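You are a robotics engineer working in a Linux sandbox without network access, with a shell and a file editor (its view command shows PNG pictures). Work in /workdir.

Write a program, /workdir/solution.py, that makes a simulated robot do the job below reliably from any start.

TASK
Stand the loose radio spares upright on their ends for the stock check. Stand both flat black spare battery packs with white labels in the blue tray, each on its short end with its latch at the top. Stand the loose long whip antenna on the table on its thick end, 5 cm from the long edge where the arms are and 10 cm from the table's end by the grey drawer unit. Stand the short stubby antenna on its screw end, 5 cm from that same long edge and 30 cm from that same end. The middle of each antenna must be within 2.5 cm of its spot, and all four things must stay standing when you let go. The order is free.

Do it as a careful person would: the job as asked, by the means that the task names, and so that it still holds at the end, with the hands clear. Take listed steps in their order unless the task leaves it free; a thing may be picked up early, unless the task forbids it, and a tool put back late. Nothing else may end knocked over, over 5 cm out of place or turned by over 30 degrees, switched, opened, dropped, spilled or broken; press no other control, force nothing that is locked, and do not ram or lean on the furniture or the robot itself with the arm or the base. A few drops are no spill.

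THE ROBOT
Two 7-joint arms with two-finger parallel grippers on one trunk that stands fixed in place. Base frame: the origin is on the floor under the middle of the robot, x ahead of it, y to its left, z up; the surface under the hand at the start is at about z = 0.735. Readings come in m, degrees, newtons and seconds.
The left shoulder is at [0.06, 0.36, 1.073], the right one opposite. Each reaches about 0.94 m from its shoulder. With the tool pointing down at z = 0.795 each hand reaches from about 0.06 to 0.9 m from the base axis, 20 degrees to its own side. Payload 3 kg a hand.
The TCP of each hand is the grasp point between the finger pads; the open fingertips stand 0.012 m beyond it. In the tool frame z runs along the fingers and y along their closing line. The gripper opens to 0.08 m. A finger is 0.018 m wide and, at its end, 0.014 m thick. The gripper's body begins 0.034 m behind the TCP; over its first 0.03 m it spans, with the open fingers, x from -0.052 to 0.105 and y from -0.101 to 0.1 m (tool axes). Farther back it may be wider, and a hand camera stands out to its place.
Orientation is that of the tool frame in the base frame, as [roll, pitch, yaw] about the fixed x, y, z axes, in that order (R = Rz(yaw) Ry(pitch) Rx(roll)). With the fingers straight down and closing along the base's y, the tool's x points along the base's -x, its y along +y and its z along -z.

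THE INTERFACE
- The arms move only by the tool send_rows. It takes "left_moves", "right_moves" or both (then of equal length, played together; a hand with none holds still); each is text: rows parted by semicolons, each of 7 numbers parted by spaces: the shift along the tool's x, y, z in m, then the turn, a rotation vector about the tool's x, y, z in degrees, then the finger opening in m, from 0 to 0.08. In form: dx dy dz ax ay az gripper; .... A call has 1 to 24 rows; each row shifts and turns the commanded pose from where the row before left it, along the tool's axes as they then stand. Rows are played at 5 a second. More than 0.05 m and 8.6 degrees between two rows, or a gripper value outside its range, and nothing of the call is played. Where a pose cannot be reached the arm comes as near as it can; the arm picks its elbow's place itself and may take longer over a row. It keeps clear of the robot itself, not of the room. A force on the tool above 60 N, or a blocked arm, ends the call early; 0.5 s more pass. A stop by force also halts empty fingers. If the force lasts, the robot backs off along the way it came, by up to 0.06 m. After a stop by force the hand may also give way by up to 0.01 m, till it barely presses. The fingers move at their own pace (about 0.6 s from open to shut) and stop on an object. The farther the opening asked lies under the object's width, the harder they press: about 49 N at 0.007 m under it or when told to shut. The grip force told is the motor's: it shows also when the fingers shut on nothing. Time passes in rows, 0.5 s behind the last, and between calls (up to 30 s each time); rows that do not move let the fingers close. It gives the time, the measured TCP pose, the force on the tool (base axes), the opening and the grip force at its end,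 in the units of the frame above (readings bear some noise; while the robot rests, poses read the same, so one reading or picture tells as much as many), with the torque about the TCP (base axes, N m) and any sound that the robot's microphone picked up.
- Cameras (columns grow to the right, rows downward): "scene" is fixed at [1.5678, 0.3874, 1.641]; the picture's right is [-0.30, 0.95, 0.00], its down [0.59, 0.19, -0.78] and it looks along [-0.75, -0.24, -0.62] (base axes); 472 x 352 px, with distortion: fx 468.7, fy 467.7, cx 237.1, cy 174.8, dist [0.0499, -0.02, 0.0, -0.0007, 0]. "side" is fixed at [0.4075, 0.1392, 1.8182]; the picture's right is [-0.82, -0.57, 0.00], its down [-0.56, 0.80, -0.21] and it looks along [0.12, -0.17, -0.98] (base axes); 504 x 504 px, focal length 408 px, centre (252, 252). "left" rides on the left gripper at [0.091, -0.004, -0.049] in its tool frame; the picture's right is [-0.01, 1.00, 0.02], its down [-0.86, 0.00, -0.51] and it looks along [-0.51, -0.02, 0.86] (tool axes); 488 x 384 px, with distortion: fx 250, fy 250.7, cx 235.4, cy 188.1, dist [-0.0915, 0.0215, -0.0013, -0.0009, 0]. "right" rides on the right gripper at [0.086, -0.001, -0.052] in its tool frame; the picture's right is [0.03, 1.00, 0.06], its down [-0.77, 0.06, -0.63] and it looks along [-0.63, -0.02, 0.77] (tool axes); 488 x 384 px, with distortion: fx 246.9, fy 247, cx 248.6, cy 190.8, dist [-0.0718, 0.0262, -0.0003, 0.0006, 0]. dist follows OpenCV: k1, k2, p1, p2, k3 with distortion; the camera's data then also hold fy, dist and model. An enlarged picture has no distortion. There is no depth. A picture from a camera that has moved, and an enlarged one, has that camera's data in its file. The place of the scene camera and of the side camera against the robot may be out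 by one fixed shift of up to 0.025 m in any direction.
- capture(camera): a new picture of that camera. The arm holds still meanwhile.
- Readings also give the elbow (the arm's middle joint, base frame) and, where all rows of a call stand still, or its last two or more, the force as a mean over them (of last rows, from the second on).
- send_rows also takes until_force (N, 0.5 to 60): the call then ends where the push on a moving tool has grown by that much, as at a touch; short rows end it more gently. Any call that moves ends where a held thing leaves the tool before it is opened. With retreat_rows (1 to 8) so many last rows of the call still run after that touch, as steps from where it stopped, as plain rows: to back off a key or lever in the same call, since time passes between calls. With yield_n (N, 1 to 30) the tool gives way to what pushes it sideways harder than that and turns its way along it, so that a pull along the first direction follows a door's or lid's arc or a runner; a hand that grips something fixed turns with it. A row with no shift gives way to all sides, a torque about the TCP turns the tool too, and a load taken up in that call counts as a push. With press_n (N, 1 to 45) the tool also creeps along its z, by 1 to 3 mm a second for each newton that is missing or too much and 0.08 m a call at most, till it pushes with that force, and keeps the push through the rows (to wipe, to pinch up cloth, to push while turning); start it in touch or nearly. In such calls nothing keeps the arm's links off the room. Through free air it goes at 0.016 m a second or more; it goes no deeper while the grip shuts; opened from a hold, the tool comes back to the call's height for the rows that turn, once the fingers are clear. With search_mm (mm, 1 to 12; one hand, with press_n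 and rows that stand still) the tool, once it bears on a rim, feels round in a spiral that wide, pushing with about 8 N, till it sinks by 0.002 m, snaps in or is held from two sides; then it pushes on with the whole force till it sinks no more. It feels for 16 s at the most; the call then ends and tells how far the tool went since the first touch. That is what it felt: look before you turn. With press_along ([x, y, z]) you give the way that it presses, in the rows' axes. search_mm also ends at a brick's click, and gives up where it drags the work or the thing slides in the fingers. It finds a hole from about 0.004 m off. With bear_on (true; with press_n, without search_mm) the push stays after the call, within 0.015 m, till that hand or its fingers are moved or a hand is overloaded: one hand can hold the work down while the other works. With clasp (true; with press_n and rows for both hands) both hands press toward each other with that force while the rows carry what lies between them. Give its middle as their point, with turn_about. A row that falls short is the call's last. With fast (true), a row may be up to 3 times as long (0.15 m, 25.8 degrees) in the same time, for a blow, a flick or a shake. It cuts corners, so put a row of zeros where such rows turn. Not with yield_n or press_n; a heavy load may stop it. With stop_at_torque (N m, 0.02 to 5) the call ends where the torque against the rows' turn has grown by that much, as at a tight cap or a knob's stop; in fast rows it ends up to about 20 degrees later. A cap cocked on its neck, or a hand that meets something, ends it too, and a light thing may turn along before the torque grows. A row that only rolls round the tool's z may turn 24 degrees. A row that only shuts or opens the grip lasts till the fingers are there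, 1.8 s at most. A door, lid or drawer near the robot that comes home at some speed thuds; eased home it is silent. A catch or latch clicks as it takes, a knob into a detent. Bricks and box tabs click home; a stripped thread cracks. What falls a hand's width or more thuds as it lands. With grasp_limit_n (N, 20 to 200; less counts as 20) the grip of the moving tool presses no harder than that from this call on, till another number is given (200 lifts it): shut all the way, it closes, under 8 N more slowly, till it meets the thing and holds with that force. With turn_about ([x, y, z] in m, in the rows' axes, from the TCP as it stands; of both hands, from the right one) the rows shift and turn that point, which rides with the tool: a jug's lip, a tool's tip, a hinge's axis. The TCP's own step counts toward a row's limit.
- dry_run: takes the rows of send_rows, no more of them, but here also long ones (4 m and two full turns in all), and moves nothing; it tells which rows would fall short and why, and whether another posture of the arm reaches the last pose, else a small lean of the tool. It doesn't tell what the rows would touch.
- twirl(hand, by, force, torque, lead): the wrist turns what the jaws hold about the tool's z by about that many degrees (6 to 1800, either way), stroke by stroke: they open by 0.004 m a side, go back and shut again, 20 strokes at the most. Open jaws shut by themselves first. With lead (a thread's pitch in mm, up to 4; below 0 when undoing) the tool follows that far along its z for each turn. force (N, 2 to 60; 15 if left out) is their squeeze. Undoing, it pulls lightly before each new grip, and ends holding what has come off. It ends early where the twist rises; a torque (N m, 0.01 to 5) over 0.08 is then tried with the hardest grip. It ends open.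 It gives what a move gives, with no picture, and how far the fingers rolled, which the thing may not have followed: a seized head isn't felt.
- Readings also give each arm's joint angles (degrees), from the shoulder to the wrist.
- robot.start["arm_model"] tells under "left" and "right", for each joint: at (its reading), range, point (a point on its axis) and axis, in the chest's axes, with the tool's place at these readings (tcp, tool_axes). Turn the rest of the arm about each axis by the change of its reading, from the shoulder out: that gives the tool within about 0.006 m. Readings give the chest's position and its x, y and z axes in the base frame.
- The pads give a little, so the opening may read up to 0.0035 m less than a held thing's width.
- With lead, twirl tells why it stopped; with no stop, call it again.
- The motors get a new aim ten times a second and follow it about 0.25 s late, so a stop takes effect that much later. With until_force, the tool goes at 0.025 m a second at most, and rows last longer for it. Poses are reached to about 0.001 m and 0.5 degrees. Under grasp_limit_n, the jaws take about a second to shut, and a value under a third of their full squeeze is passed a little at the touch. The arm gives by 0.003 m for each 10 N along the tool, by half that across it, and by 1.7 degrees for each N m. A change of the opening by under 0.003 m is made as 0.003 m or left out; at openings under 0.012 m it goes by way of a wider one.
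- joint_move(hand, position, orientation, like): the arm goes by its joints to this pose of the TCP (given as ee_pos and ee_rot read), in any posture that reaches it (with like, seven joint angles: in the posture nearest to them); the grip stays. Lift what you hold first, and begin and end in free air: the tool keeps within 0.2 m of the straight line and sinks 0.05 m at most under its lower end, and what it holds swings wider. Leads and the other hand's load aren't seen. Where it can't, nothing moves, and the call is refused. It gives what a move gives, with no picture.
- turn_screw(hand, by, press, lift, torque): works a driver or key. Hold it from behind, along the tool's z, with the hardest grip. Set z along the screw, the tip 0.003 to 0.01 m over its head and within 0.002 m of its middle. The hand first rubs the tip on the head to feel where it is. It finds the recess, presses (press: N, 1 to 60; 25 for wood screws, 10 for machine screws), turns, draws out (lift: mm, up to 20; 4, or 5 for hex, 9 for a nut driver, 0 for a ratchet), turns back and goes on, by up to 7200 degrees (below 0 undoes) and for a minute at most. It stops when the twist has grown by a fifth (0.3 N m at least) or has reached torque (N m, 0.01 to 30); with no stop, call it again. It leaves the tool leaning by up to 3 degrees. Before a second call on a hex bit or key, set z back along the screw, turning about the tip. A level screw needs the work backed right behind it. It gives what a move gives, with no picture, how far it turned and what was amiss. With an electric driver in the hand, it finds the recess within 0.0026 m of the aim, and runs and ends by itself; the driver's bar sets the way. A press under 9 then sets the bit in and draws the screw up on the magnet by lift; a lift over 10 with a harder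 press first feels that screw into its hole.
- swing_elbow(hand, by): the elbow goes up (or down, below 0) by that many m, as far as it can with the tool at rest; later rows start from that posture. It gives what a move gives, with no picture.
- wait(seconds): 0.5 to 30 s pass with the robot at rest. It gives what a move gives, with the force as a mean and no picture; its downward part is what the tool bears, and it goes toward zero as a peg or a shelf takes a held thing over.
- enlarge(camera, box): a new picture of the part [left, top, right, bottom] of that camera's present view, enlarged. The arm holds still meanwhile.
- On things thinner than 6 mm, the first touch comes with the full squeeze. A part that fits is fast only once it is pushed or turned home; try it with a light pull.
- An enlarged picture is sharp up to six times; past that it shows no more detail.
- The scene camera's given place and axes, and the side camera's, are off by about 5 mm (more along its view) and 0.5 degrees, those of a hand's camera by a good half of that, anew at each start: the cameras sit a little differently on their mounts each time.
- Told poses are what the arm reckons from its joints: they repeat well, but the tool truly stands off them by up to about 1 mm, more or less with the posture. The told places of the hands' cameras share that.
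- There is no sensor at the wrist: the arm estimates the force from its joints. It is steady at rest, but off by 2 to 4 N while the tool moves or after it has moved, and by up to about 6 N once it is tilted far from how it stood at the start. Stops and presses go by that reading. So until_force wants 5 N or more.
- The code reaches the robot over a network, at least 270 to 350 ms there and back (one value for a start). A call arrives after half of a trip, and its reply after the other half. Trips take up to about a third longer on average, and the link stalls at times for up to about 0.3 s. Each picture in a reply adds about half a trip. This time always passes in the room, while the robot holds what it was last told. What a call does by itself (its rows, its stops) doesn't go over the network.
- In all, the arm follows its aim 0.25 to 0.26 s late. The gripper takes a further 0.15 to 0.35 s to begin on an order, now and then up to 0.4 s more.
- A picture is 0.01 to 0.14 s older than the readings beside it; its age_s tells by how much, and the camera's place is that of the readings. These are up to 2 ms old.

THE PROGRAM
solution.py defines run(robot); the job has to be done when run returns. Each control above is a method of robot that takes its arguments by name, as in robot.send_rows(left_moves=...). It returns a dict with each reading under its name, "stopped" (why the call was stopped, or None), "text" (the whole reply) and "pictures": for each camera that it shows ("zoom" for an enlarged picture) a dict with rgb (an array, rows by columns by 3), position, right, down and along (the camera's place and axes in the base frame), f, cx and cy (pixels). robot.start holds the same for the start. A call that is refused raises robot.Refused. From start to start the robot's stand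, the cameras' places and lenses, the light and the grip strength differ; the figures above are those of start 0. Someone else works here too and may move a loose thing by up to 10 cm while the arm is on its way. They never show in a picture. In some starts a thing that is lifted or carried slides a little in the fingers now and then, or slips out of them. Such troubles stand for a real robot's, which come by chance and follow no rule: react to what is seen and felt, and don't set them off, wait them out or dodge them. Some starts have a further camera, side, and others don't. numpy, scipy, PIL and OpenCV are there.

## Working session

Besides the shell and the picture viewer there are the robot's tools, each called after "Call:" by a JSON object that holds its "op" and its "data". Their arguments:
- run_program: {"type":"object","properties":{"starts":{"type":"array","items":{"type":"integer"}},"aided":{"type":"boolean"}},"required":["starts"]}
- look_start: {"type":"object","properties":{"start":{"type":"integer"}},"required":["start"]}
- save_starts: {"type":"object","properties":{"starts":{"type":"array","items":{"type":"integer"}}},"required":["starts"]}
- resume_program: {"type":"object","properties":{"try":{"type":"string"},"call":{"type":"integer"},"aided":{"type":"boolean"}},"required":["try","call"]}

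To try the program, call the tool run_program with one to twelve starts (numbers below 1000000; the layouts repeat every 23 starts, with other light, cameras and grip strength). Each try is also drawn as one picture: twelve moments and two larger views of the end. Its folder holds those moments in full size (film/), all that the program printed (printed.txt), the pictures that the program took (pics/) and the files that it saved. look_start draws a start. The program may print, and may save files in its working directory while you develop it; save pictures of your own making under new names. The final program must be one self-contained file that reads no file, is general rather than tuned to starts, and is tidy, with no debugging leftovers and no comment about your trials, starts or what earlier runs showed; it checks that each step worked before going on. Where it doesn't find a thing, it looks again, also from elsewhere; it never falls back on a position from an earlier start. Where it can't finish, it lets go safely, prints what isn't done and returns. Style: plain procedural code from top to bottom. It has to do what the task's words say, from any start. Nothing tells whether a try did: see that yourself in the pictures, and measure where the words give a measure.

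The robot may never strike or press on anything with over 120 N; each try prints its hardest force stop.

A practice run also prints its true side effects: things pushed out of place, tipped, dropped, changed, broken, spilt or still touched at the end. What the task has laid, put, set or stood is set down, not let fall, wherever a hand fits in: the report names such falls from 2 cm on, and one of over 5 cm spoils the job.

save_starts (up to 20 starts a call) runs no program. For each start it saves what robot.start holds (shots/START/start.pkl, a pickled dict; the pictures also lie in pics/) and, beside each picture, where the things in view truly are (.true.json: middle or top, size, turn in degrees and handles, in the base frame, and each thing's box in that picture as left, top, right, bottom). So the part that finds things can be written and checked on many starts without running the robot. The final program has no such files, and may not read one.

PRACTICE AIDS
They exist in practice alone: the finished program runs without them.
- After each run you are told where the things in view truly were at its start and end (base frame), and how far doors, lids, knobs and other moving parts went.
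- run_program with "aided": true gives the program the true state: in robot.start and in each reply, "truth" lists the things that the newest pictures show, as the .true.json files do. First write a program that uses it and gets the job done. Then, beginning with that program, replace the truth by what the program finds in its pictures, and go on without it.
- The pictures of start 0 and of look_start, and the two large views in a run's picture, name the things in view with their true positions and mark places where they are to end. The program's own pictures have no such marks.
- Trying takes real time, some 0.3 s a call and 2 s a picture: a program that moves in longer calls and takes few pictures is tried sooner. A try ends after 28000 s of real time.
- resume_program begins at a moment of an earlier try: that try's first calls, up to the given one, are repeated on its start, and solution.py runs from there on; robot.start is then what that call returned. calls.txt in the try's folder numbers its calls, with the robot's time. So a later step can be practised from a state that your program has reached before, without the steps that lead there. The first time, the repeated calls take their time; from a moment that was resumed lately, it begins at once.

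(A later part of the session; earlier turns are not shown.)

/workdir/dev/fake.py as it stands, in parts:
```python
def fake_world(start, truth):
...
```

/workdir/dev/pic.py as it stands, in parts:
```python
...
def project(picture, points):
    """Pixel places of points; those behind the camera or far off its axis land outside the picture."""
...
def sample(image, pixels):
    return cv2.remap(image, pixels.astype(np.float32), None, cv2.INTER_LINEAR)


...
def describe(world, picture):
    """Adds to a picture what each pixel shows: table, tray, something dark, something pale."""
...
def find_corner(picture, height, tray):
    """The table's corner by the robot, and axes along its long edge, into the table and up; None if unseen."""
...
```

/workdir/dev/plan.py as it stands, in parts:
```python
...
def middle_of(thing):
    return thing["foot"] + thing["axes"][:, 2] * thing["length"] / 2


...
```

```bash
cd /workdir; cat > dev/lib.py <<'E'
import sys,pickle,json,glob,time,types,os
for f in ('kin','plan','motion','pic','things','fake'):
    if os.path.exists(f'dev/{f}.py'): exec(compile(open(f'dev/{f}.py').read(),f'dev/{f}.py','exec'))
np.set_printoptions(suppress=True,precision=3,linewidth=220)
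def load(i):
    st=pickle.load(open(f'shots/{i}/start.pkl','rb'))
    truth=sum([json.load(open(f))['things'] for f in glob.glob(f'shots/{i}/pics/*.true.json')],[])
    w=fake_world(st,truth);w['robot']=types.SimpleNamespace(start=st);return w
E
cat > dev/t_model.py <<'E'
exec(open('dev/lib.py').read())
rows=[]
for i in (0,1,22):
    w=load(i);L=pickle.load(open(f'runs/009_start{i}/col.pkl','rb'));ims=[]
    p=L[0][2]
    U,V=np.meshgrid(np.arange(-0.05,0.35,0.001),np.arange(-0.05,0.25,0.001))
    im=sample(p['rgb'],project(p,w['corner']+np.stack([U,V,0*U],-1)@w['table_axes'].T))[:300,:400,::-1].copy()
    im[50,::4]=im[::4,50]=(0,255,0)
    m=(middle_of(w['things'][3])-w['corner'])@w['table_axes']*1000+50
    for s in(-1,1): cv2.circle(im,(int(m[0]+s*500*w['things'][3]['length']),int(m[1])),2,(0,255,0),-1)
    ims.append(im)
    w['now']=L[0][3];c=find_corner(describe(w,p),w['corner'][2],w['tray']);print(i,'corner uv',(c[0]-w['corner'])@w['table_axes'])
    for tag,cam,p,now in L[3:6]:
        th=w['things'][tag]
        if th['kind']=='battery':
            Z,X=np.meshgrid(np.arange(400)*0.00025-0.008,(np.arange(300)-150)*0.00025)
            ims.append(sample(p['rgb'],project(p,th['foot']+np.stack([X,0*X+0.0075,Z],-1)@th['axes'].T))[:,:,::-1])
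        else:
            st=0.0001;Z,X=np.meshgrid(np.arange(-0.012,th['length']+0.012,st),np.arange(-0.016,0.016,st))
            im=sample(p['rgb'],project(p,th['foot']+np.stack([X,0*X-0.001,Z],-1)@th['axes'].T))[:,:,::-1]
            v=im.max(2);d=ndimage.binary_fill_holes(ndimage.binary_closing(v<0.3*np.percentile(v,80),iterations=8));lab,n=ndimage.label(d);d=lab==lab[160,len(Z[0])//2]
            wd=d.sum(0)*0.1;k=np.where(wd>2)[0];wd=wd[k[0]:k[-1]]
            f=np.array([.01,.03,.06,.1,.15,.2,.25,.3,.35,.4,.45,.5,.6,.7,.8,.9,.93,.95,.97,.985,.995])
            print(th['kind'],'L %.1f/%.1f'%(len(wd)/10,th['length']*1000),(wd[(f*len(wd)).astype(int)]/th['width']/1000).round(2))
            if th['kind']=='stubby': s1=cv2.resize(im,(567,150),interpolation=cv2.INTER_AREA)
            else: ims.append(np.vstack([np.hstack([s1,np.zeros((150,433,3),np.uint8)]),cv2.resize(im,(1000,150),interpolation=cv2.INTER_AREA)]))
    rows.append(np.hstack(ims))
cv2.imwrite('dev/t.png',np.vstack(rows))
E
python3 dev/t_model.py
```

```text
0 corner uv [-0.008  0.002  0.   ]
stubby L 94.9/97.0 [0.93 0.96 0.88 0.92 0.91 0.9  0.88 0.84 0.81 0.79 0.78 0.76 0.75 0.74 0.73 0.71 0.71 0.7  0.77 0.77 0.63]
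whip L 223.8/221.0 [0.89 0.9  0.96 0.94 0.92 0.9  0.86 0.81 0.72 0.63 0.56 0.52 0.47 0.44 0.42 0.39 0.39 0.4  0.5  0.48 0.36]
1 corner uv [-0.003 -0.001  0.   ]
stubby L 95.8/97.0 [0.95 0.96 0.88 0.92 0.91 0.9  0.87 0.84 0.81 0.79 0.78 0.77 0.76 0.74 0.73 0.72 0.71 0.71 0.78 0.78 0.62]
whip L 219.3/221.0 [0.86 0.86 0.92 0.91 0.9  0.88 0.83 0.79 0.7  0.62 0.54 0.52 0.47 0.44 0.42 0.39 0.38 0.38 0.51 0.49 0.34]
22 corner uv [-0.011  0.003  0.   ]
stubby L 97.7/99.4 [0.86 0.95 0.41 0.91 0.9  0.89 0.87 0.84 0.8  0.79 0.77 0.77 0.74 0.74 0.73 0.71 0.71 0.71 0.77 0.64 0.54]
whip L 226.5/226.5 [0.87 0.9  0.93 0.93 0.9  0.88 0.84 0.79 0.7  0.62 0.54 0.51 0.45 0.43 0.41 0.38 0.37 0.38 0.48 0.46 0.34]
```

View /workdir/dev/t.png

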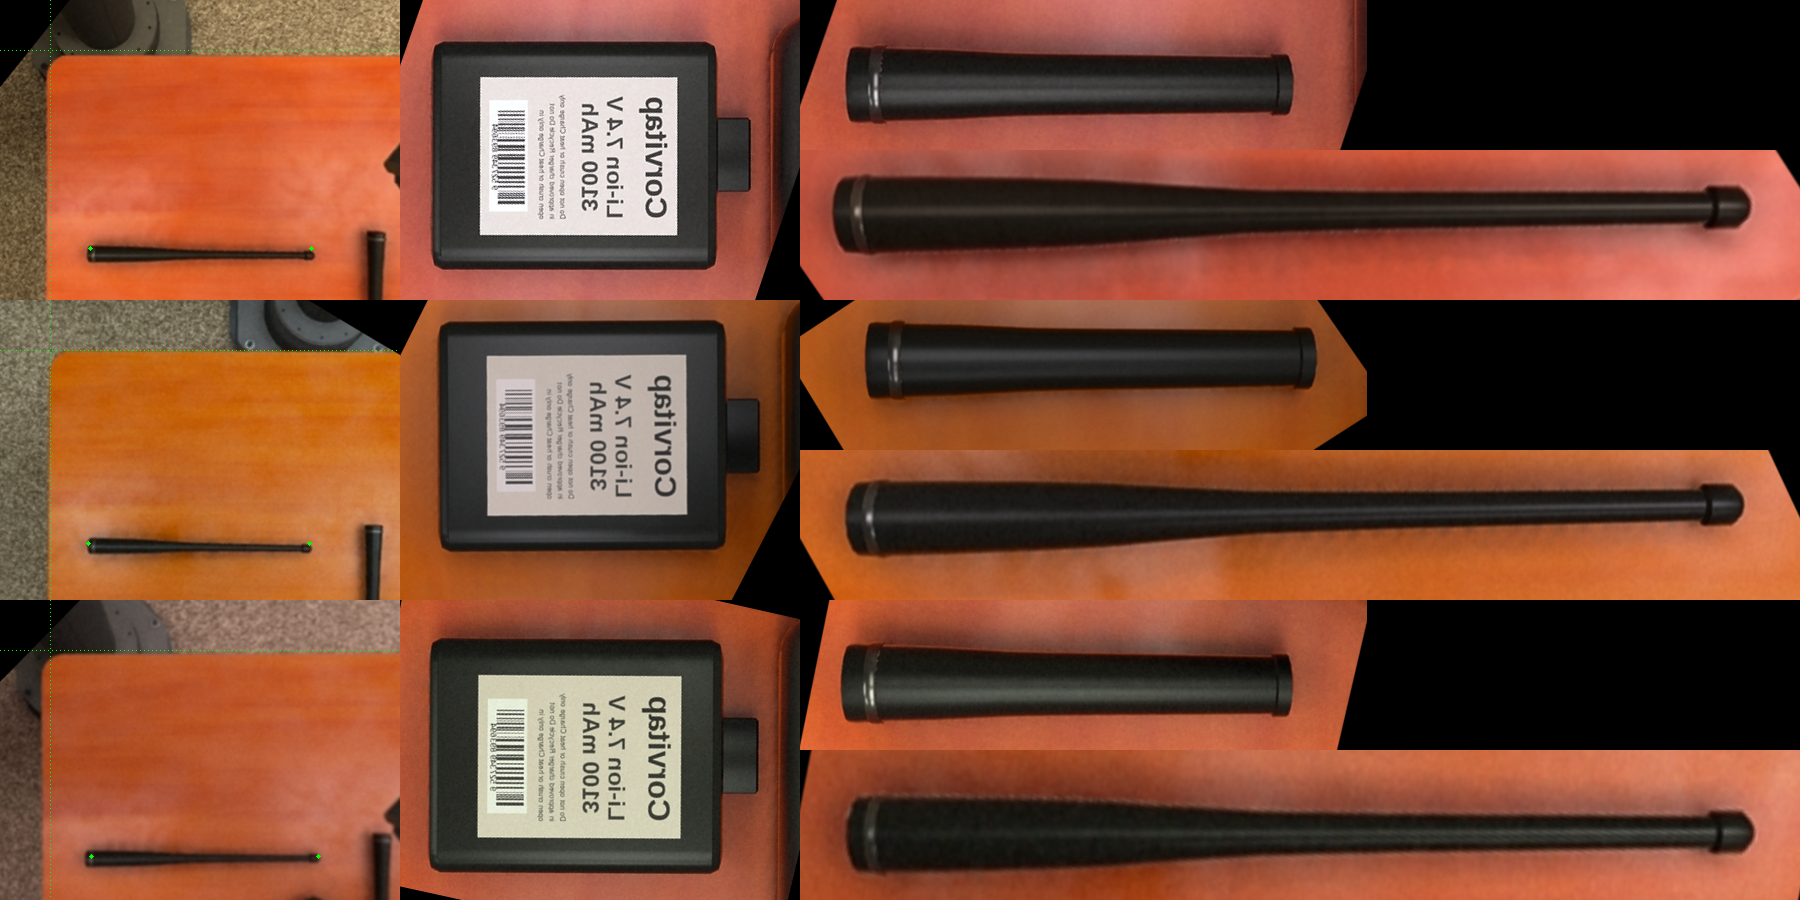

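```bash
cd /workdir && ls dev runs && wc -l dev/*.py && cat dev/kin.py dev/plan.py
```

```text
dev:
an1.py
collect.py
fake.py
geo.py
kin.py
lib.py
m1.png
m2.png
mont.py
motion.py
ortho_side.py
phys.py
pic.py
plan.py
snaps.py
t.png
t_corner.py
t_model.py
t_plan.py
tile.py

runs:
003_start0
004_start0
005_start0
006_start21
007_start0
008_start0
008_start1
008_start12
008_start2
009_start0
009_start1
009_start22
   14 dev/an1.py
   17 dev/collect.py
   22 dev/fake.py
   17 dev/geo.py
   59 dev/kin.py
    8 dev/lib.py
   15 dev/mont.py
  125 dev/motion.py
   12 dev/ortho_side.py
   81 dev/phys.py
  177 dev/pic.py
  262 dev/plan.py
   10 dev/snaps.py
   12 dev/t_corner.py
   28 dev/t_model.py
   19 dev/t_plan.py
   11 dev/tile.py
  889 total
import numpy as np
import cv2
from scipy import ndimage
from scipy.optimize import least_squares
from scipy.sparse.csgraph import dijkstra
from scipy.spatial.distance import cdist
from scipy.spatial.transform import Rotation

HANDS = ("left", "right")
UP = np.array([0.0, 0.0, 1.0])


def unit(v):
    v = np.asarray(v, float)
    return v / np.linalg.norm(v, axis=-1, keepdims=True)


def turn(axis, degrees):
    return Rotation.from_rotvec(unit(axis) * np.radians(degrees)).as_matrix()


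def read_arm(start, hand):
    model = start["arm_model"][hand]
    chest, axes = np.array(start["chest position"]), np.array(start["chest axes"])
    axis = unit(np.array(model["axis"]) @ axes)
    low, high = np.radians(model["range"]).T
    return {"at": np.radians(model["at"]), "low": low, "high": high, "axis": axis,
            "cross": np.array([np.cross(np.eye(3), a) for a in axis]),
            "point": np.array(model["point"]) @ axes + chest,
            "tcp": np.array(model["tcp"]) @ axes + chest,
            "tool": Rotation.from_matrix((np.array(model["tool_axes"]) @ axes).T).as_matrix()}


def forward(arm, q):
    """Tool places, tool axes, joint points and joint axes for rows of joint angles."""
    n = len(q)
    rot, shift = np.tile(np.eye(3), (n, 1, 1)), np.zeros((n, 3))
    points, axes = np.empty((n, 7, 3)), np.empty((n, 7, 3))
    for j in range(7):
        angle, k = (q[:, j] - arm["at"][j])[:, None, None], arm["cross"][j]
        points[:, j], axes[:, j] = rot @ arm["point"][j] + shift, rot @ arm["axis"][j]
        rot = rot @ (np.eye(3) + np.sin(angle) * k + (1 - np.cos(angle)) * (k @ k))
        shift = points[:, j] - rot @ arm["point"][j]
    return rot @ arm["tcp"] + shift, rot @ arm["tool"], points, axes


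def inverse(arm, q, pos, rot, rounds):
    """The postures nearest to q that reach the poses, and which of them really do."""
    q = q.copy()
    for i in range(rounds + 1):
        p, r, points, axes = forward(arm, q)
        twist = Rotation.from_matrix(rot @ r.transpose(0, 2, 1)).as_rotvec()
        error = np.concatenate([pos - p, 0.3 * twist], 1)
        if i == rounds:
            return q, np.linalg.norm(error, axis=1) < 0.001
        jac = np.concatenate([np.cross(axes, p[:, None] - points), 0.3 * axes], 2)
        step = (jac @ np.linalg.solve(jac.transpose(0, 2, 1) @ jac + 1e-4 * np.eye(6), error[..., None]))[..., 0]
        step /= np.maximum(1, np.abs(step).max(1, keepdims=True) / 0.5)
        q = np.clip(q + step, arm["low"], arm["high"])


# ---------------------------------------------------------------- clearance

CELL = 0.008
HAND_BALLS = np.array(
    [[x, y, -0.046, 0.014] for x in (-0.007, 0.007) for y in np.linspace(-0.09, 0.09, 9)]
    + [[0, y, -0.085, 0.031] for y in np.linspace(-0.076, 0.076, 5)]
    + [[-0.042, -0.007, -0.056, 0.016], [-0.042, 0.007, -0.056, 0.016], [-0.04, 0, -0.072, 0.02],
       [0.095, 0, -0.066, 0.028], [0.055, 0, -0.087, 0.018], [0, 0.06, -0.135, 0.042],
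       [0, -0.075, -0.112, 0.026], [0, 0, -0.135, 0.05], [0, 0, -0.19, 0.05], [0, 0, -0.245, 0.055]])


def hand_balls(pos, rot):
    return pos[:, None] + HAND_BALLS[:, :3] @ rot.transpose(0, 2, 1), HAND_BALLS[:, 3]


def finger_balls(pos, rot, width):
    local = np.array([[0, s * (width / 2 + y), z] for s in (-1, 1) for y, z in ((0.006, 0.002), (0.017, -0.022))])
    return pos[:, None] + local @ rot.transpose(0, 2, 1), np.array([0.009, 0.012] * 2)


def link_balls(points, axes):
    """Balls that cover the upper arm (the first five), the forearm and the wrist."""
    shoulder, upper, elbow, wrist, side = points[:, 1], points[:, 2], points[:, 3], points[:, 4], axes[:, 5]
    back = axes[:, 4] * np.sum((elbow - wrist) * axes[:, 4], 1, keepdims=True)
    balls = [(0.55 * shoulder + 0.45 * upper, 0.075), (0.2 * shoulder + 0.8 * upper, 0.07),
             (elbow + 0.055 * axes[:, 3], 0.075), (elbow - 0.055 * axes[:, 3], 0.075), (wrist + 0.85 * back, 0.065),
             (wrist + 0.62 * back, 0.065), (wrist + 0.42 * back + 0.04 * side, 0.055),
             (wrist + 0.2 * back + 0.08 * side, 0.05), (wrist + 0.07 * side, 0.065), (wrist, 0.062)]
    return np.stack([c for c, _ in balls], 1), np.array([r for _, r in balls])


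def thing_balls(thing):
    """Balls that cover a thing, in its own axes: origin at its foot, z to its top, x across."""
    along = np.linspace(0.007, thing["length"] - 0.007, int(thing["length"] / 0.014) + 1)
    if thing["kind"] != "battery":
        return np.array([[0, 0, z] for z in along])
    across = np.linspace(-1, 1, 4) * (thing["width"] / 2 - 0.007)
    return np.array([[x, 0, z] for x in across for z in along] + [[0, 0, thing["length"] + 0.003]])


def joints(world, hand):
    return np.radians([world["now"][hand + "_joint angles"]])


def tool_pose(world, hand):
    now = world["now"]
    return np.array(now[hand + "_ee_pos"]), Rotation.from_euler("xyz", now[hand + "_ee_rot"], degrees=True).as_matrix()


def other_hand(hand):
    return HANDS[1 - HANDS.index(hand)]


def arm_balls(world, hand, q):
    pos, rot, points, axes = forward(world["arms"][hand], q)
    links, body = link_balls(points, axes), hand_balls(pos, rot)
    return np.concatenate([links[0], body[0]], 1), np.concatenate([links[1], body[1]])


GRID_LOW, GRID_HIGH = np.array([-0.12, -0.12, 0.008]), np.array([1.3, 0.8, 0.45])


def middle_of(thing):
    return thing["foot"] + thing["axes"][:, 2] * thing["length"] / 2


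def obstacles(world, without=None):
    """The tray's walls and the things, as boxes: middle, axes and half sizes."""
    tray, boxes = world["tray"], []
    for k in range(2):
        half = np.array([*tray["half"], RIM / 2])
        half[k] = 0.005
        boxes += [(tray["middle"] + side * (tray["half"][k] - 0.005) * tray["axes"][:, k] + RIM / 2 * UP, tray["axes"], half)
                  for side in (-1, 1)]
    for thing in world["things"]:
        if thing is not without and "foot" in thing:
            latch = 0.01 * (thing["kind"] == "battery")
            half = np.array([thing["width"], thing["thickness"], thing["length"] + latch]) / 2
            boxes.append((thing["foot"] + half[2] * thing["axes"][:, 2], thing["axes"], half))
    return boxes


def clutter_gap(world, boxes, centres, radii):
    """Least gap of each row of balls to the boxes and to whatever else is on the table."""
    cells = ((centres - world["corner"]) @ world["table_axes"] - GRID_LOW) / CELL
    inside = np.clip(cells, 0, np.array(world["clutter"].shape) - 1)
    gap = ndimage.map_coordinates(world["clutter"], inside.reshape(-1, 3).T, order=1).reshape(centres.shape[:2])
    gap = np.hypot(gap, np.linalg.norm(cells - inside, axis=2) * CELL) - CELL / 2
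    for middle, axes, half in boxes:
        gap = np.minimum(gap, np.linalg.norm(np.maximum(np.abs((centres - middle) @ axes) - half, 0), axis=2))
    return (gap - radii).min(1)


def room_gap(world, boxes, centres, radii):
    """Least gap of each row of balls to the table, to what is on it, to the robot's stand and to the room behind."""
    local = (centres - world["corner"]) @ world["table_axes"]
    table = np.linalg.norm(np.maximum(local * [-1, -1, 1], 0), axis=2)
    x, y, z = np.moveaxis(centres, 2, 0)
    stand = np.linalg.norm(np.maximum([x - 0.17, np.abs(y) - 0.51, z - 0.75], 0), axis=0)
    return np.minimum((np.minimum.reduce([table, stand, x + 0.22]) - radii).min(1), clutter_gap(world, boxes, centres, radii))


def column_gap(arm, centres, radii):
    away = centres - arm["point"][1]
    column = np.linalg.norm(np.maximum(away, [-9, -9, 0]), axis=2) - 0.095
    return (np.minimum(column, np.linalg.norm(away, axis=2) - 0.14) - radii).min(1)


def posture_gap(world, boxes, hand, q, other_q):
    """Least gap of an arm and its hand's body to everything else; the links get extra room."""
    centres, radii = arm_balls(world, hand, q)
    radii = radii + 0.012 * (np.arange(len(radii)) < 10)
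    others, other_radii = arm_balls(world, other_hand(hand), other_q)
    big, other_big = radii > 0.025, other_radii > 0.025
    apart = cdist(centres[:, big].reshape(-1, 3), others[0, other_big]) - other_radii[other_big]
    return np.minimum.reduce([
        room_gap(world, boxes, centres, radii),
        column_gap(world["arms"][hand], centres[:, 6:], radii[6:]),
        column_gap(world["arms"][other_hand(hand)], centres, radii),
        (apart.min(1).reshape(len(q), -1) - radii[big]).min(1) - 0.04])


def joint_room(arm, q):
    """Degrees left to the nearest joint limit, a straight elbow and a folded wrist included."""
    low = np.maximum(arm["low"], np.radians([-360, -360, -360, 33, -360, -15, -360]))
    return np.degrees(np.minimum(q - low, arm["high"] - q).min(1))


# ---------------------------------------------------------------- planning

def level(heading):
    return np.array([np.cos(np.radians(heading)), np.sin(np.radians(heading)), 0.0])


def heading_of(v):
    return np.degrees(np.arctan2(v[1], v[0]))


def wrap(degrees):
    return (degrees + 180) % 360 - 180


def pointing_down(heading):
    """Tool axes with the fingers down and the hand's camera looking towards the heading."""
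    return np.stack([-level(heading), level(heading + 90), -UP], 1)


def lying_axes(heading):
    return np.stack([level(heading + 90), UP, level(heading)], 1)


def rest_posture(arm):
    side = np.sign(arm["point"][1][1])
    pos = arm["point"][1] + [0.36, 0.17 * side, 0.12]
    return inverse(arm, np.radians([[0, -25, 0, 135, 0, 70, 0]]), pos, pointing_down(25 * side), 30)[0]


def postures(arm, pos, rot, count):
    """Several postures for each pose; returns them with the index of the pose that each reaches."""
    spread = np.radians([50, 25, 50, 15, 60, 35, 90])
    seeds = np.radians([0, 15, 0, 115, 0, 60, -45]) + spread * np.random.default_rng(0).uniform(-1.5, 1.5, (count, 7))
    index = np.repeat(np.arange(len(pos)), count)
    q, reached = inverse(arm, np.tile(seeds, (len(pos), 1)), pos[index], rot[index], 18)
    return q[reached], index[reached]


def follow(world, boxes, hand, q, pos, rot, other_q):
    """Plays tool paths from the postures q; gives a cost for each, infinite where it is not safe."""
    arm = world["arms"][hand]
    cost, alive = np.full(len(q), np.inf), np.arange(len(q))
    room, gap, jump = np.full(len(q), 30.0), np.full(len(q), 0.025), np.zeros(len(q))
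    for k in range(pos.shape[1]):
        if not len(alive):
            return cost
        after, reached = inverse(arm, q, pos[alive, k], rot[alive, k], 4)
        room = np.minimum(room, joint_room(arm, after))
        gap = np.minimum(gap, posture_gap(world, boxes, hand, after, other_q))
        jump = np.maximum(jump, np.degrees(np.abs(after - q).max(1)))
        keep = reached & (room > 3) & (gap > 0.003) & (jump < 35)
        alive, q, room, gap, jump = alive[keep], after[keep], room[keep], gap[keep], jump[keep]
    cost[alive] = 3 * (1 - room / 30) ** 2 + 3 * (1 - gap / 0.025) ** 2 + (jump / 25) ** 2
    return cost


def grip_on(thing, reach, lean, side):
    """The tool's place and axes in the axes of a lying thing, leaning towards the thing's top."""
    s, c = np.sin(np.radians(lean)), np.cos(np.radians(lean))
    fingers, closing = np.array([0, -c, -s]), np.array([side, 0.0, 0])
    height = 0.012 * c + 0.009 * abs(s) + 0.0005 - thing["thickness"] / 2
    return np.array([0, height, reach * thing["length"]]), np.stack([np.cross(closing, fingers), closing, fingers], 1)


def carry_path(thing, target, swing, upright, lift, floor):
    """Poses of a thing that is lifted, swung about the vertical, raised on its foot if asked and lowered."""
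    t = np.linspace(0, 1, 15)
    gone = np.minimum(t / 0.7, 1) if upright else t
    raised = np.clip((t - 0.35) / 0.65, 0, 1) * 90 * upright
    foot = thing["foot"] + np.outer(gone, target - thing["foot"])
    foot[:, 2] = floor + lift + 0.008 * np.cos(np.radians(raised))
    axes = Rotation.from_euler("z", gone[:, None] * swing, degrees=True).as_matrix() @ thing["axes"]
    axes = axes @ Rotation.from_euler("x", -raised[:, None], degrees=True).as_matrix()
    return np.vstack([thing["foot"], foot, target]), np.concatenate([axes[:1], axes, axes[-1:]])


HOVER = 0.07


def tool_path(move):
    """Tool poses of a whole move: over the thing, at it, along the carry, and away again."""
    foot, axes = move["path"]
    pos, rot = foot + axes @ move["grip"][0], axes @ move["grip"][1]
    back = -0.06 * rot[-1, :, 2] if move["upright"] else 0.04 * UP
    pos = np.vstack([pos[0] + HOVER * UP, pos, pos[-1] + back, pos[-1] + back + 0.03 * UP])
    return pos, np.concatenate([rot[:1], rot, rot[-1:], rot[-1:]])


def make_move(world, thing, style, target, swing, upright, lift, cost):
    return {"style": style, "grip": grip_on(thing, *style), "target": target, "swing": swing, "upright": upright,
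            "lift": lift, "cost": cost, "path": carry_path(thing, target, swing, upright, lift, world["corner"][2])}


def opening_for(thing):
    return 0.08 if thing["kind"] == "battery" else 0.042


def hand_fits(world, boxes, thing, move):
    pos, rot = tool_path(move)
    foot, axes = move["path"]
    ends = [0, 1, -3, -2]
    carried = foot[:, None] + thing_balls(thing) @ axes.transpose(0, 2, 1)
    return (room_gap(world, boxes, *hand_balls(pos, rot)).min() > 0.003
            and clutter_gap(world, boxes, *finger_balls(pos[ends], rot[ends], opening_for(thing))).min() > 0
            and clutter_gap(world, boxes, carried[3:], 0.008).min() > 0.003)


def rank_moves(world, boxes, thing, moves, hands=HANDS):
    """The moves that an arm can make, each with its hand and first posture, the best first."""
    moves = [m for m in moves if hand_fits(world, boxes, thing, m)]
    if not moves:
        return []
    pos, rot = (np.array(a) for a in zip(*map(tool_path, moves)))
    ranked = []
    for hand in hands:
        q, index = postures(world["arms"][hand], pos[:, 0], rot[:, 0], 12)
        cost = follow(world, boxes, hand, q, pos[index], rot[index], world["rest"][other_hand(hand)])
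        cost += 0.1 * np.sum((q - world["rest"][hand])[:, [0, 2, 4]] ** 2, 1)
        ranked += [dict(moves[i], hand=hand, posture=p, cost=moves[i]["cost"] + c)
                   for i, p, c in zip(index, q, cost) if np.isfinite(c)]
    return sorted(ranked, key=lambda m: m["cost"])


STANDING_GRIPS = {"battery": [(r, a) for r in (0.62, 0.78) for a in (25, 35, 45)],
                  "stubby": [(r, a) for r in (0.55, 0.72) for a in (0, 15, 30, 42)],
                  "whip": [(r, a) for r in (0.33, 0.45) for a in (0, 12, 24)]}


def standing_moves(world, thing, targets, swings):
    return [make_move(world, thing, (reach, lean, side), target, swing, True, 0.04, cost + 0.002 * abs(swing) + 1.5 * (side < 0))
            for reach, lean in STANDING_GRIPS[thing["kind"]] for side in (-1, 1)
            for target, cost in targets for swing in swings]
```

```bash
cd /workdir && cat dev/motion.py dev/pic.py dev/lib.py dev/fake.py
```

```text
# ---------------------------------------------------------------- moving

def command(world, control, **arguments):
    reply = getattr(world["robot"], control)(**arguments)
    world["now"] = {**world["now"], **reply}
    return reply


def rows_through(pos, rot, poses, opening, step):
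    """Rows that lead from a pose through the poses; step is the longest shift of a row."""
    rows = []
    for goal_pos, goal_rot in poses:
        spin = Rotation.from_matrix(rot.T @ goal_rot).as_rotvec()
        count = int(np.ceil(max(np.linalg.norm(goal_pos - pos) / step, np.degrees(np.linalg.norm(spin)) / 7, 1)))
        shift = (goal_pos - pos) / count
        for _ in range(count):
            rows.append(" ".join(f"{x:.5f}" for x in [*(rot.T @ shift), *np.degrees(spin / count), opening]))
            rot = rot @ Rotation.from_rotvec(spin / count).as_matrix()
        pos = goal_pos
    return rows


def glide(world, hand, poses, opening, step=0.025, **options):
    """Moves the tool through the poses; tells whether it went without a stop."""
    rows = rows_through(*tool_pose(world, hand), poses, opening, step)
    for first in range(0, len(rows), 24):
        if command(world, "send_rows", **{hand + "_moves": ";".join(rows[first:first + 24])}, **options)["stopped"]:
            return False
    return True


def shift_tool(world, hand, by, opening, step=0.025, **options):
    pos, rot = tool_pose(world, hand)
    return glide(world, hand, [(pos + by, rot)], opening, step, **options)


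def set_fingers(world, hand, opening, rows=1):
    command(world, "send_rows", **{hand + "_moves": ";".join([f"0 0 0 0 0 0 {opening:.4f}"] * rows)})
    return world["now"][hand + "_width"]


def joint_route(world, hand, goal):
    """Postures that lead clear of everything to the goal, found by joining random postures; None if there are none."""
    arm, boxes, other_q = world["arms"][hand], obstacles(world), joints(world, other_hand(hand))
    ends = np.array([joints(world, hand)[0], goal])

    def gaps(q):
        pos, rot, _, _ = forward(arm, q)
        fingers = room_gap(world, boxes, *finger_balls(pos, rot, world["now"][hand + "_width"]))
        return np.minimum(posture_gap(world, boxes, hand, q, other_q), fingers), pos

    def efforts(a, b):
        q = (a[:, None] + np.linspace(0, 1, 24)[:, None] * (b - a)[:, None]).reshape(-1, 7)
        gap, pos = gaps(q)
        needed = np.minimum(0.035, (end_gaps - 0.003 + 0.04 * cdist(q, ends)).min(1))
        strides = np.linalg.norm(np.diff(pos.reshape(len(a), -1, 3), axis=1), axis=2)
        clear = (gap > needed).reshape(len(a), -1).all(1) & (strides.max(1) < 0.05)
        return np.where(clear, 0.3 + np.linalg.norm(b - a, axis=1) + 3 * strides.sum(1), 0)

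    end_gaps = gaps(ends)[0]
    if efforts(ends[:1], ends[1:])[0]:
        return [goal]
    pos, rot, _, _ = forward(arm, ends)
    nodes = np.vstack([ends, inverse(arm, ends, pos + 0.1 * UP, rot, 8)[0], world["rest"][hand]])
    rng = np.random.default_rng(0)
    for count in (12, 40, 80):
        mix = rng.dirichlet([0.3] * 5, count) @ nodes[:5] + rng.normal(size=(count, 7)) * rng.uniform(0.05, 0.6, (count, 1))
        nodes = np.vstack([nodes[:5], mix[(joint_room(arm, mix) > 3) & (gaps(mix)[0] > 0.02)]])
        pairs = np.transpose(np.triu_indices(len(nodes), 1))
        graph = np.zeros((len(nodes),) * 2)
        for some in np.array_split(pairs, len(pairs) // 150 + 1):
            graph[tuple(some.T)] = efforts(nodes[some[:, 0]], nodes[some[:, 1]])
        previous = dijkstra(graph, directed=False, indices=0, return_predecessors=True)[1]
        route, k = [], 1
        while previous[k] >= 0:
            route, k = [nodes[k]] + route, previous[k]
        if route:
            return route
    return None


def go_to_posture(world, hand, goal):
    """Takes the empty hand to a posture in short joint moves; tells whether it arrived."""
    arm, q = world["arms"][hand], joints(world, hand)[0]
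    if np.abs(arm_balls(world, hand, q[None])[0] - arm_balls(world, hand, goal[None])[0]).max() < 0.015:
        return True
    for via in joint_route(world, hand, goal) or []:
        for q in np.linspace(q, via, int(np.abs(via - q).max() / np.radians(50)) + 2)[1:]:
            pos, rot, _, _ = forward(arm, q[None])
            try:
                reply = command(world, "joint_move", hand=hand, position=pos[0].tolist(), like=np.degrees(q).tolist(),
                                orientation=Rotation.from_matrix(rot[0]).as_euler("xyz", degrees=True).tolist())
            except world["robot"].Refused:
                return False
            if reply["stopped"]:
                return False
    return np.allclose(q, goal)


def park(world, hand):
    return go_to_posture(world, hand, world["rest"][hand][0])


def look_at(world, point, distance, hands=HANDS):
    """Brings a hand's camera over a point; returns the hand, or None."""
    boxes, choices = obstacles(world), []
    for hand in hands:
        place, (_, down, along) = camera_mount(world, hand)
        ray = unit(along - 0.1 * down)
        rot = np.array([pointing_down(heading) @ turn([0, 1, 0], lean) for heading in range(0, 360, 30) for lean in (-12, 2, 15, 27)])
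        pos = point - rot @ (place + distance * ray)
        q, index = postures(world["arms"][hand], pos, rot, 6)
        cost = follow(world, boxes, hand, q, pos[index, None], rot[index, None], world["rest"][other_hand(hand)])
        cost += 8 * (1 + (rot[index] @ ray)[:, 2]) + 0.15 * np.linalg.norm(q - joints(world, hand), axis=1)
        cost += 0.1 * np.sum((q - world["rest"][hand])[:, [0, 2, 4]] ** 2, 1)
        cost[room_gap(world, boxes, *finger_balls(pos, rot, 0.08))[index] < 0.04] = np.inf
        choices += [(cost[i], hand, q[i]) for i in np.argsort(cost)[:12:4] if np.isfinite(cost[i])]
    for _, hand, q in sorted(choices, key=lambda choice: choice[0]):
        park(world, other_hand(hand))
        if go_to_posture(world, hand, q):
            command(world, "wait", seconds=0.5)
            return hand
    return None


# ---------------------------------------------------------------- pictures

def project(picture, points):
    """Pixel places of points; those behind the camera or far off its axis land outside the picture."""
    offset = np.asarray(points) - picture["position"]
    depth = np.maximum(offset @ picture["along"], 1e-6)
    x, y = offset @ picture["right"] / depth, offset @ picture["down"] / depth
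    k1, k2, p1, p2, k3 = picture.get("dist", np.zeros(5))
    x, y = np.clip(x, -3, 3), np.clip(y, -3, 3)
    r2 = np.minimum(x * x + y * y, 2.2)
    radial = 1 + r2 * (k1 + r2 * (k2 + r2 * k3))
    column = x * radial + 2 * p1 * x * y + p2 * (r2 + 2 * x * x)
    row = y * radial + 2 * p2 * x * y + p1 * (r2 + 2 * y * y)
    return np.stack([picture["cx"] + picture["f"] * column, picture["cy"] + picture.get("fy", picture["f"]) * row], -1)


def in_picture(picture, pixels, margin=1):
    return np.all((pixels >= margin) & (pixels <= np.array(picture["rgb"].shape[1::-1]) - 1 - margin), -1)


def sample(image, pixels):
    return cv2.remap(image, pixels.astype(np.float32), None, cv2.INTER_LINEAR)


def robot_mask(world, picture):
    """The pixels that the arms and their fingers may cover."""
    mask = np.zeros(picture["rgb"].shape[:2], np.uint8)
    angles = np.linspace(0, 2 * np.pi, 16, endpoint=False)[:, None]
    for hand in HANDS:
        pos, rot = tool_pose(world, hand)
        body = arm_balls(world, hand, joints(world, hand))
        fingers = finger_balls(pos[None], rot[None], world["now"][hand + "_width"])
        for centre, radius in zip([*body[0][0], *fingers[0][0]], [*body[1], *(fingers[1] + 0.004)]):
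            ray = centre - picture["position"]
            if ray @ picture["along"] > 1.1 * radius:
                a = unit(np.cross(ray, picture["down"]))
                ring = centre + radius * (np.cos(angles) * a + np.sin(angles) * unit(np.cross(ray, a)))
                cv2.fillPoly(mask, [project(picture, ring).astype(np.int32)], 1)
    return mask > 0


def describe(world, picture):
    """Adds to a picture what each pixel shows: table, tray, something dark, something pale."""
    rgb = cv2.GaussianBlur(picture["rgb"].astype(np.float32), (0, 0), 0.6)
    red, green, blue = np.moveaxis(rgb, 2, 0)
    value, seen = rgb.max(2), ~robot_mask(world, picture)
    orange = (red - blue > 0.36 * red + 10) & (red > green)
    bluish = (blue - red > 0.22 * blue + 8) & (blue > 0.95 * green)
    coloured = value[(orange | bluish) & seen]
    light = np.percentile(coloured, 70) if coloured.size > 500 else 180.0
    dark = (value < 0.42 * light) & ~(bluish & (value > 0.2 * light))
    layers = {"table": orange & ~dark, "tray": bluish & ~dark, "dark": dark, "pale": ~(orange | bluish | dark), "seen": seen}
    return {**picture, "value": value, **{name: (layer & seen).astype(np.float32) for name, layer in layers.items()}}


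def take_picture(world, camera, around=None):
    """A new picture, enlarged to the given points if there are any; None if they are out of view."""
    if around is None:
        picture = world["robot"].capture(camera=camera)["pictures"][camera]
    else:
        lens = camera_now(world, camera)
        size = np.array(lens["rgb"].shape[1::-1])
        pixels = project(lens, around)
        if not in_picture(lens, pixels).any():
            return None
        low, high = np.maximum(pixels.min(0), 0), np.minimum(pixels.max(0), size)
        half = size * np.clip(((high - low) / size).max(), 1 / 6, 1) / 2
        middle = np.clip((low + high) / 2, half, size - half)
        box = np.round([*(middle - half), *(middle + half)]).astype(int).tolist()
        picture = world["robot"].enlarge(camera=camera, box=box)["pictures"]["zoom"]
    return describe(world, corrected(world, picture) if camera == "scene" else picture)


def corrected(world, picture):
    spin = Rotation.from_rotvec(world["scene_error"][3:])
    return {**picture, "position": picture["position"] + world["scene_error"][:3],
            **{key: spin.apply(picture[key]) for key in ("right", "down", "along")}}


def camera_mount(world, hand):
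    """A hand camera's place and axes (right, down, along) in the tool's axes."""
    start = world["robot"].start
    pos, rot = tool_pose({"now": start}, hand)
    picture = start["pictures"][hand]
    return rot.T @ (picture["position"] - pos), [rot.T @ picture[key] for key in ("right", "down", "along")]


def camera_now(world, camera):
    picture = world["robot"].start["pictures"][camera]
    if camera == "scene":
        return corrected(world, picture)
    (pos, rot), (place, axes) = tool_pose(world, camera), camera_mount(world, camera)
    return {**picture, "position": pos + rot @ place, **{k: rot @ a for k, a in zip(("right", "down", "along"), axes)}}


def level_grid(middle, reach, step):
    """Points of a level square around the middle; rows run along y and columns along x."""
    x, y = np.meshgrid(*[np.arange(-reach, reach + step / 2, step)] * 2)
    return middle + np.stack([x, y, 0 * x], -1)


def from_above(picture, layer, grid):
    return sample(picture[layer], project(picture, grid))


# ---------------------------------------------------------------- the table and the tray

def table_point(world, along, inward, above=0.0):
    return world["corner"] + world["table_axes"] @ [along, inward, above]


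def find_tray(pictures, height):
    """The tray is the largest well filled blue rectangle on the table; None if there is none."""
    step = 0.003
    grid = level_grid(np.array([0.6, 0.15, height]), 0.9, step)
    blue, other = np.zeros(grid.shape[:2], bool), np.zeros(grid.shape[:2], bool)
    for picture in pictures:
        low, high = project(picture, grid + 0.003 * UP), project(picture, grid + RIM * UP)
        blue |= (sample(picture["tray"], high) > 0.5) & (sample(picture["table"], low) < 0.5)
        other |= sample(picture["table"], high) > 0.5
    mask = cv2.morphologyEx((blue & ~other).astype(np.uint8), cv2.MORPH_OPEN, np.ones((3, 3)))
    mask = cv2.morphologyEx(mask, cv2.MORPH_CLOSE, np.ones((3, 3)))
    best, best_area = None, 0.02
    for contour in cv2.findContours(mask, cv2.RETR_EXTERNAL, cv2.CHAIN_APPROX_NONE)[0]:
        middle, size, angle = cv2.minAreaRect(contour)
        area, half = cv2.contourArea(contour) * step ** 2, np.array(size) * step / 2
        if area > max(best_area, 0.7 * 4 * half.prod()) and 0.11 < half.max() < 0.18 and half.min() < 0.11:
            along = level(angle + 90 * (size[1] > size[0]))
            best_area, best = area, {"middle": grid[0, 0] + step * np.array([*middle, 0]), "half": np.sort(half)[::-1],
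                                     "axes": np.stack([along, np.cross(UP, along), UP], 1)}
    return best


RIM = 0.026


def find_corner(picture, height, tray):
    """The table's corner by the robot, and axes along its long edge, into the table and up; None if unseen."""
    step = 0.003
    grid = level_grid(np.array([0.6, 0.0, height]), 0.8, step)
    top = np.maximum(from_above(picture, "table", grid), from_above(picture, "tray", grid))
    labels, count = ndimage.label(ndimage.binary_opening(top > 0.5, iterations=2))
    if not count:
        return None
    table = ndimage.binary_fill_holes(labels == 1 + np.argmax(np.bincount(labels.ravel())[1:]))
    sure = (from_above(picture, "seen", grid) > 0.99) & (from_above(picture, "tray", grid) * table < 0.5)
    border = table & ~ndimage.binary_erosion(table) & ndimage.binary_erosion(sure, iterations=4)
    slope = np.gradient(cv2.GaussianBlur(table.astype(np.float32), (0, 0), 3))
    inward = unit(np.stack([slope[1][border], slope[0][border], 1e-9 + 0 * slope[0][border]], 1))
    points, inside = grid[border], grid[table][::20]

    def edge(heading):
        offsets, facing = points @ level(heading), inward @ level(heading) > 0.93
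        candidates = offsets[facing & (offsets < np.percentile(inside @ level(heading), 4))]
        if not len(candidates):
            return points[:0]
        best = candidates[np.argmax((np.abs(candidates[:, None] - candidates) < step).sum(1))]
        return points[facing & (np.abs(offsets - best) < 1.5 * step)]

    edges = [edge(heading) for heading in range(360)]
    found = []
    for heading in range(360):
        a, b = edges[heading], edges[(heading + 90) % 360]
        if min(len(a), len(b)) >= 12:
            spread = np.vstack([a - a.mean(0), np.cross(b - b.mean(0), UP)])
            first = np.cross(np.linalg.svd(spread, full_matrices=False)[2][0], UP)
            first *= np.sign(first @ level(heading))
            second = np.cross(UP, first)
            corner = first * (a.mean(0) @ first - step / 2) + second * (b.mean(0) @ second - step / 2) + height * UP
            found.append((np.sqrt(len(a) * len(b)) / (0.1 + corner[:2] @ corner[:2]) ** 2, corner, first, second))
    if not found:
        return None
    _, corner, first, second = max(found, key=lambda f: f[0])
    along, inward = sorted([first, second], key=lambda axis: -(tray["middle"] - corner) @ axis)
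    return corner, np.stack([along, inward, UP], 1)
import sys,pickle,json,glob,time,types,os
for f in ('kin','plan','motion','pic','things','fake'):
    if os.path.exists(f'dev/{f}.py'): exec(compile(open(f'dev/{f}.py').read(),f'dev/{f}.py','exec'))
np.set_printoptions(suppress=True,precision=3,linewidth=220)
def load(i):
    st=pickle.load(open(f'shots/{i}/start.pkl','rb'))
    truth=sum([json.load(open(f))['things'] for f in glob.glob(f'shots/{i}/pics/*.true.json')],[])
    w=fake_world(st,truth);w['robot']=types.SimpleNamespace(start=st);return w

def fake_world(start, truth):
    T=[t for t in truth if t['name']=='long table front strip'][0]
    s=T['size'][0]/1.28;u=level(T['yaw']+180);v=level(T['yaw']+90)
    world={'now':start,'arms':{h:read_arm(start,h) for h in HANDS}}
    world['rest']={h:rest_posture(world['arms'][h]) for h in HANDS}
    c=world['corner']=np.array(T['top'])-u*0.67*s-v*0.135*s
    world['table_axes']=np.stack([u,v,UP],1)
    U,V,Z=np.meshgrid(*[np.arange(a,b,CELL) for a,b in zip(GRID_LOW,GRID_HIGH)],indexing='ij')
    U,V=U/s,V/s
    world['free']=~(((U>0.24)&(U<0.95)&(V>0.285)&(V<0.47)&(Z<np.minimum(0.10,0.035+(V-0.285)*0.7)))|((V>0.58)&(U>0))|((U>1.0)&(V>0.2)))
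    world['clutter']=ndimage.distance_transform_edt(world['free'])*CELL;world['scene_error']=np.zeros(6)
    world['tray']={'middle':c+s*(0.74*u+0.09*v),'axes':np.stack([u,-v,UP],1),'half':np.array([0.14,0.085])*s}
    world['things']=[]
    for kind,pu,pv,d,L,W,H in (('battery',0.53,0.222,v,0.074,0.059,0.015),('battery',0.43,0.233,v,0.074,0.059,0.015),('stubby',0.32,0.224,v,0.097,0.016,0.016),('whip',0.151,0.199,u,0.221,0.016,0.016)):
        m=c+s*(pu*u+pv*v)+UP*H/2
        near=[np.array(t['centre']) for t in truth if 'centre' in t and np.linalg.norm(t['centre']-m)<0.015]
        if near: m[:2]=near[0][:2]
        world['things'].append({'kind':kind,'foot':m-d*L*s/2,'axes':lying_axes(heading_of(d)),'length':L*s,'width':W*s,'thickness':H*s})
    return world
def table_point(world,u,v,z=0.0):
    return world['corner']+world['table_axes']@[u,v,z]
```

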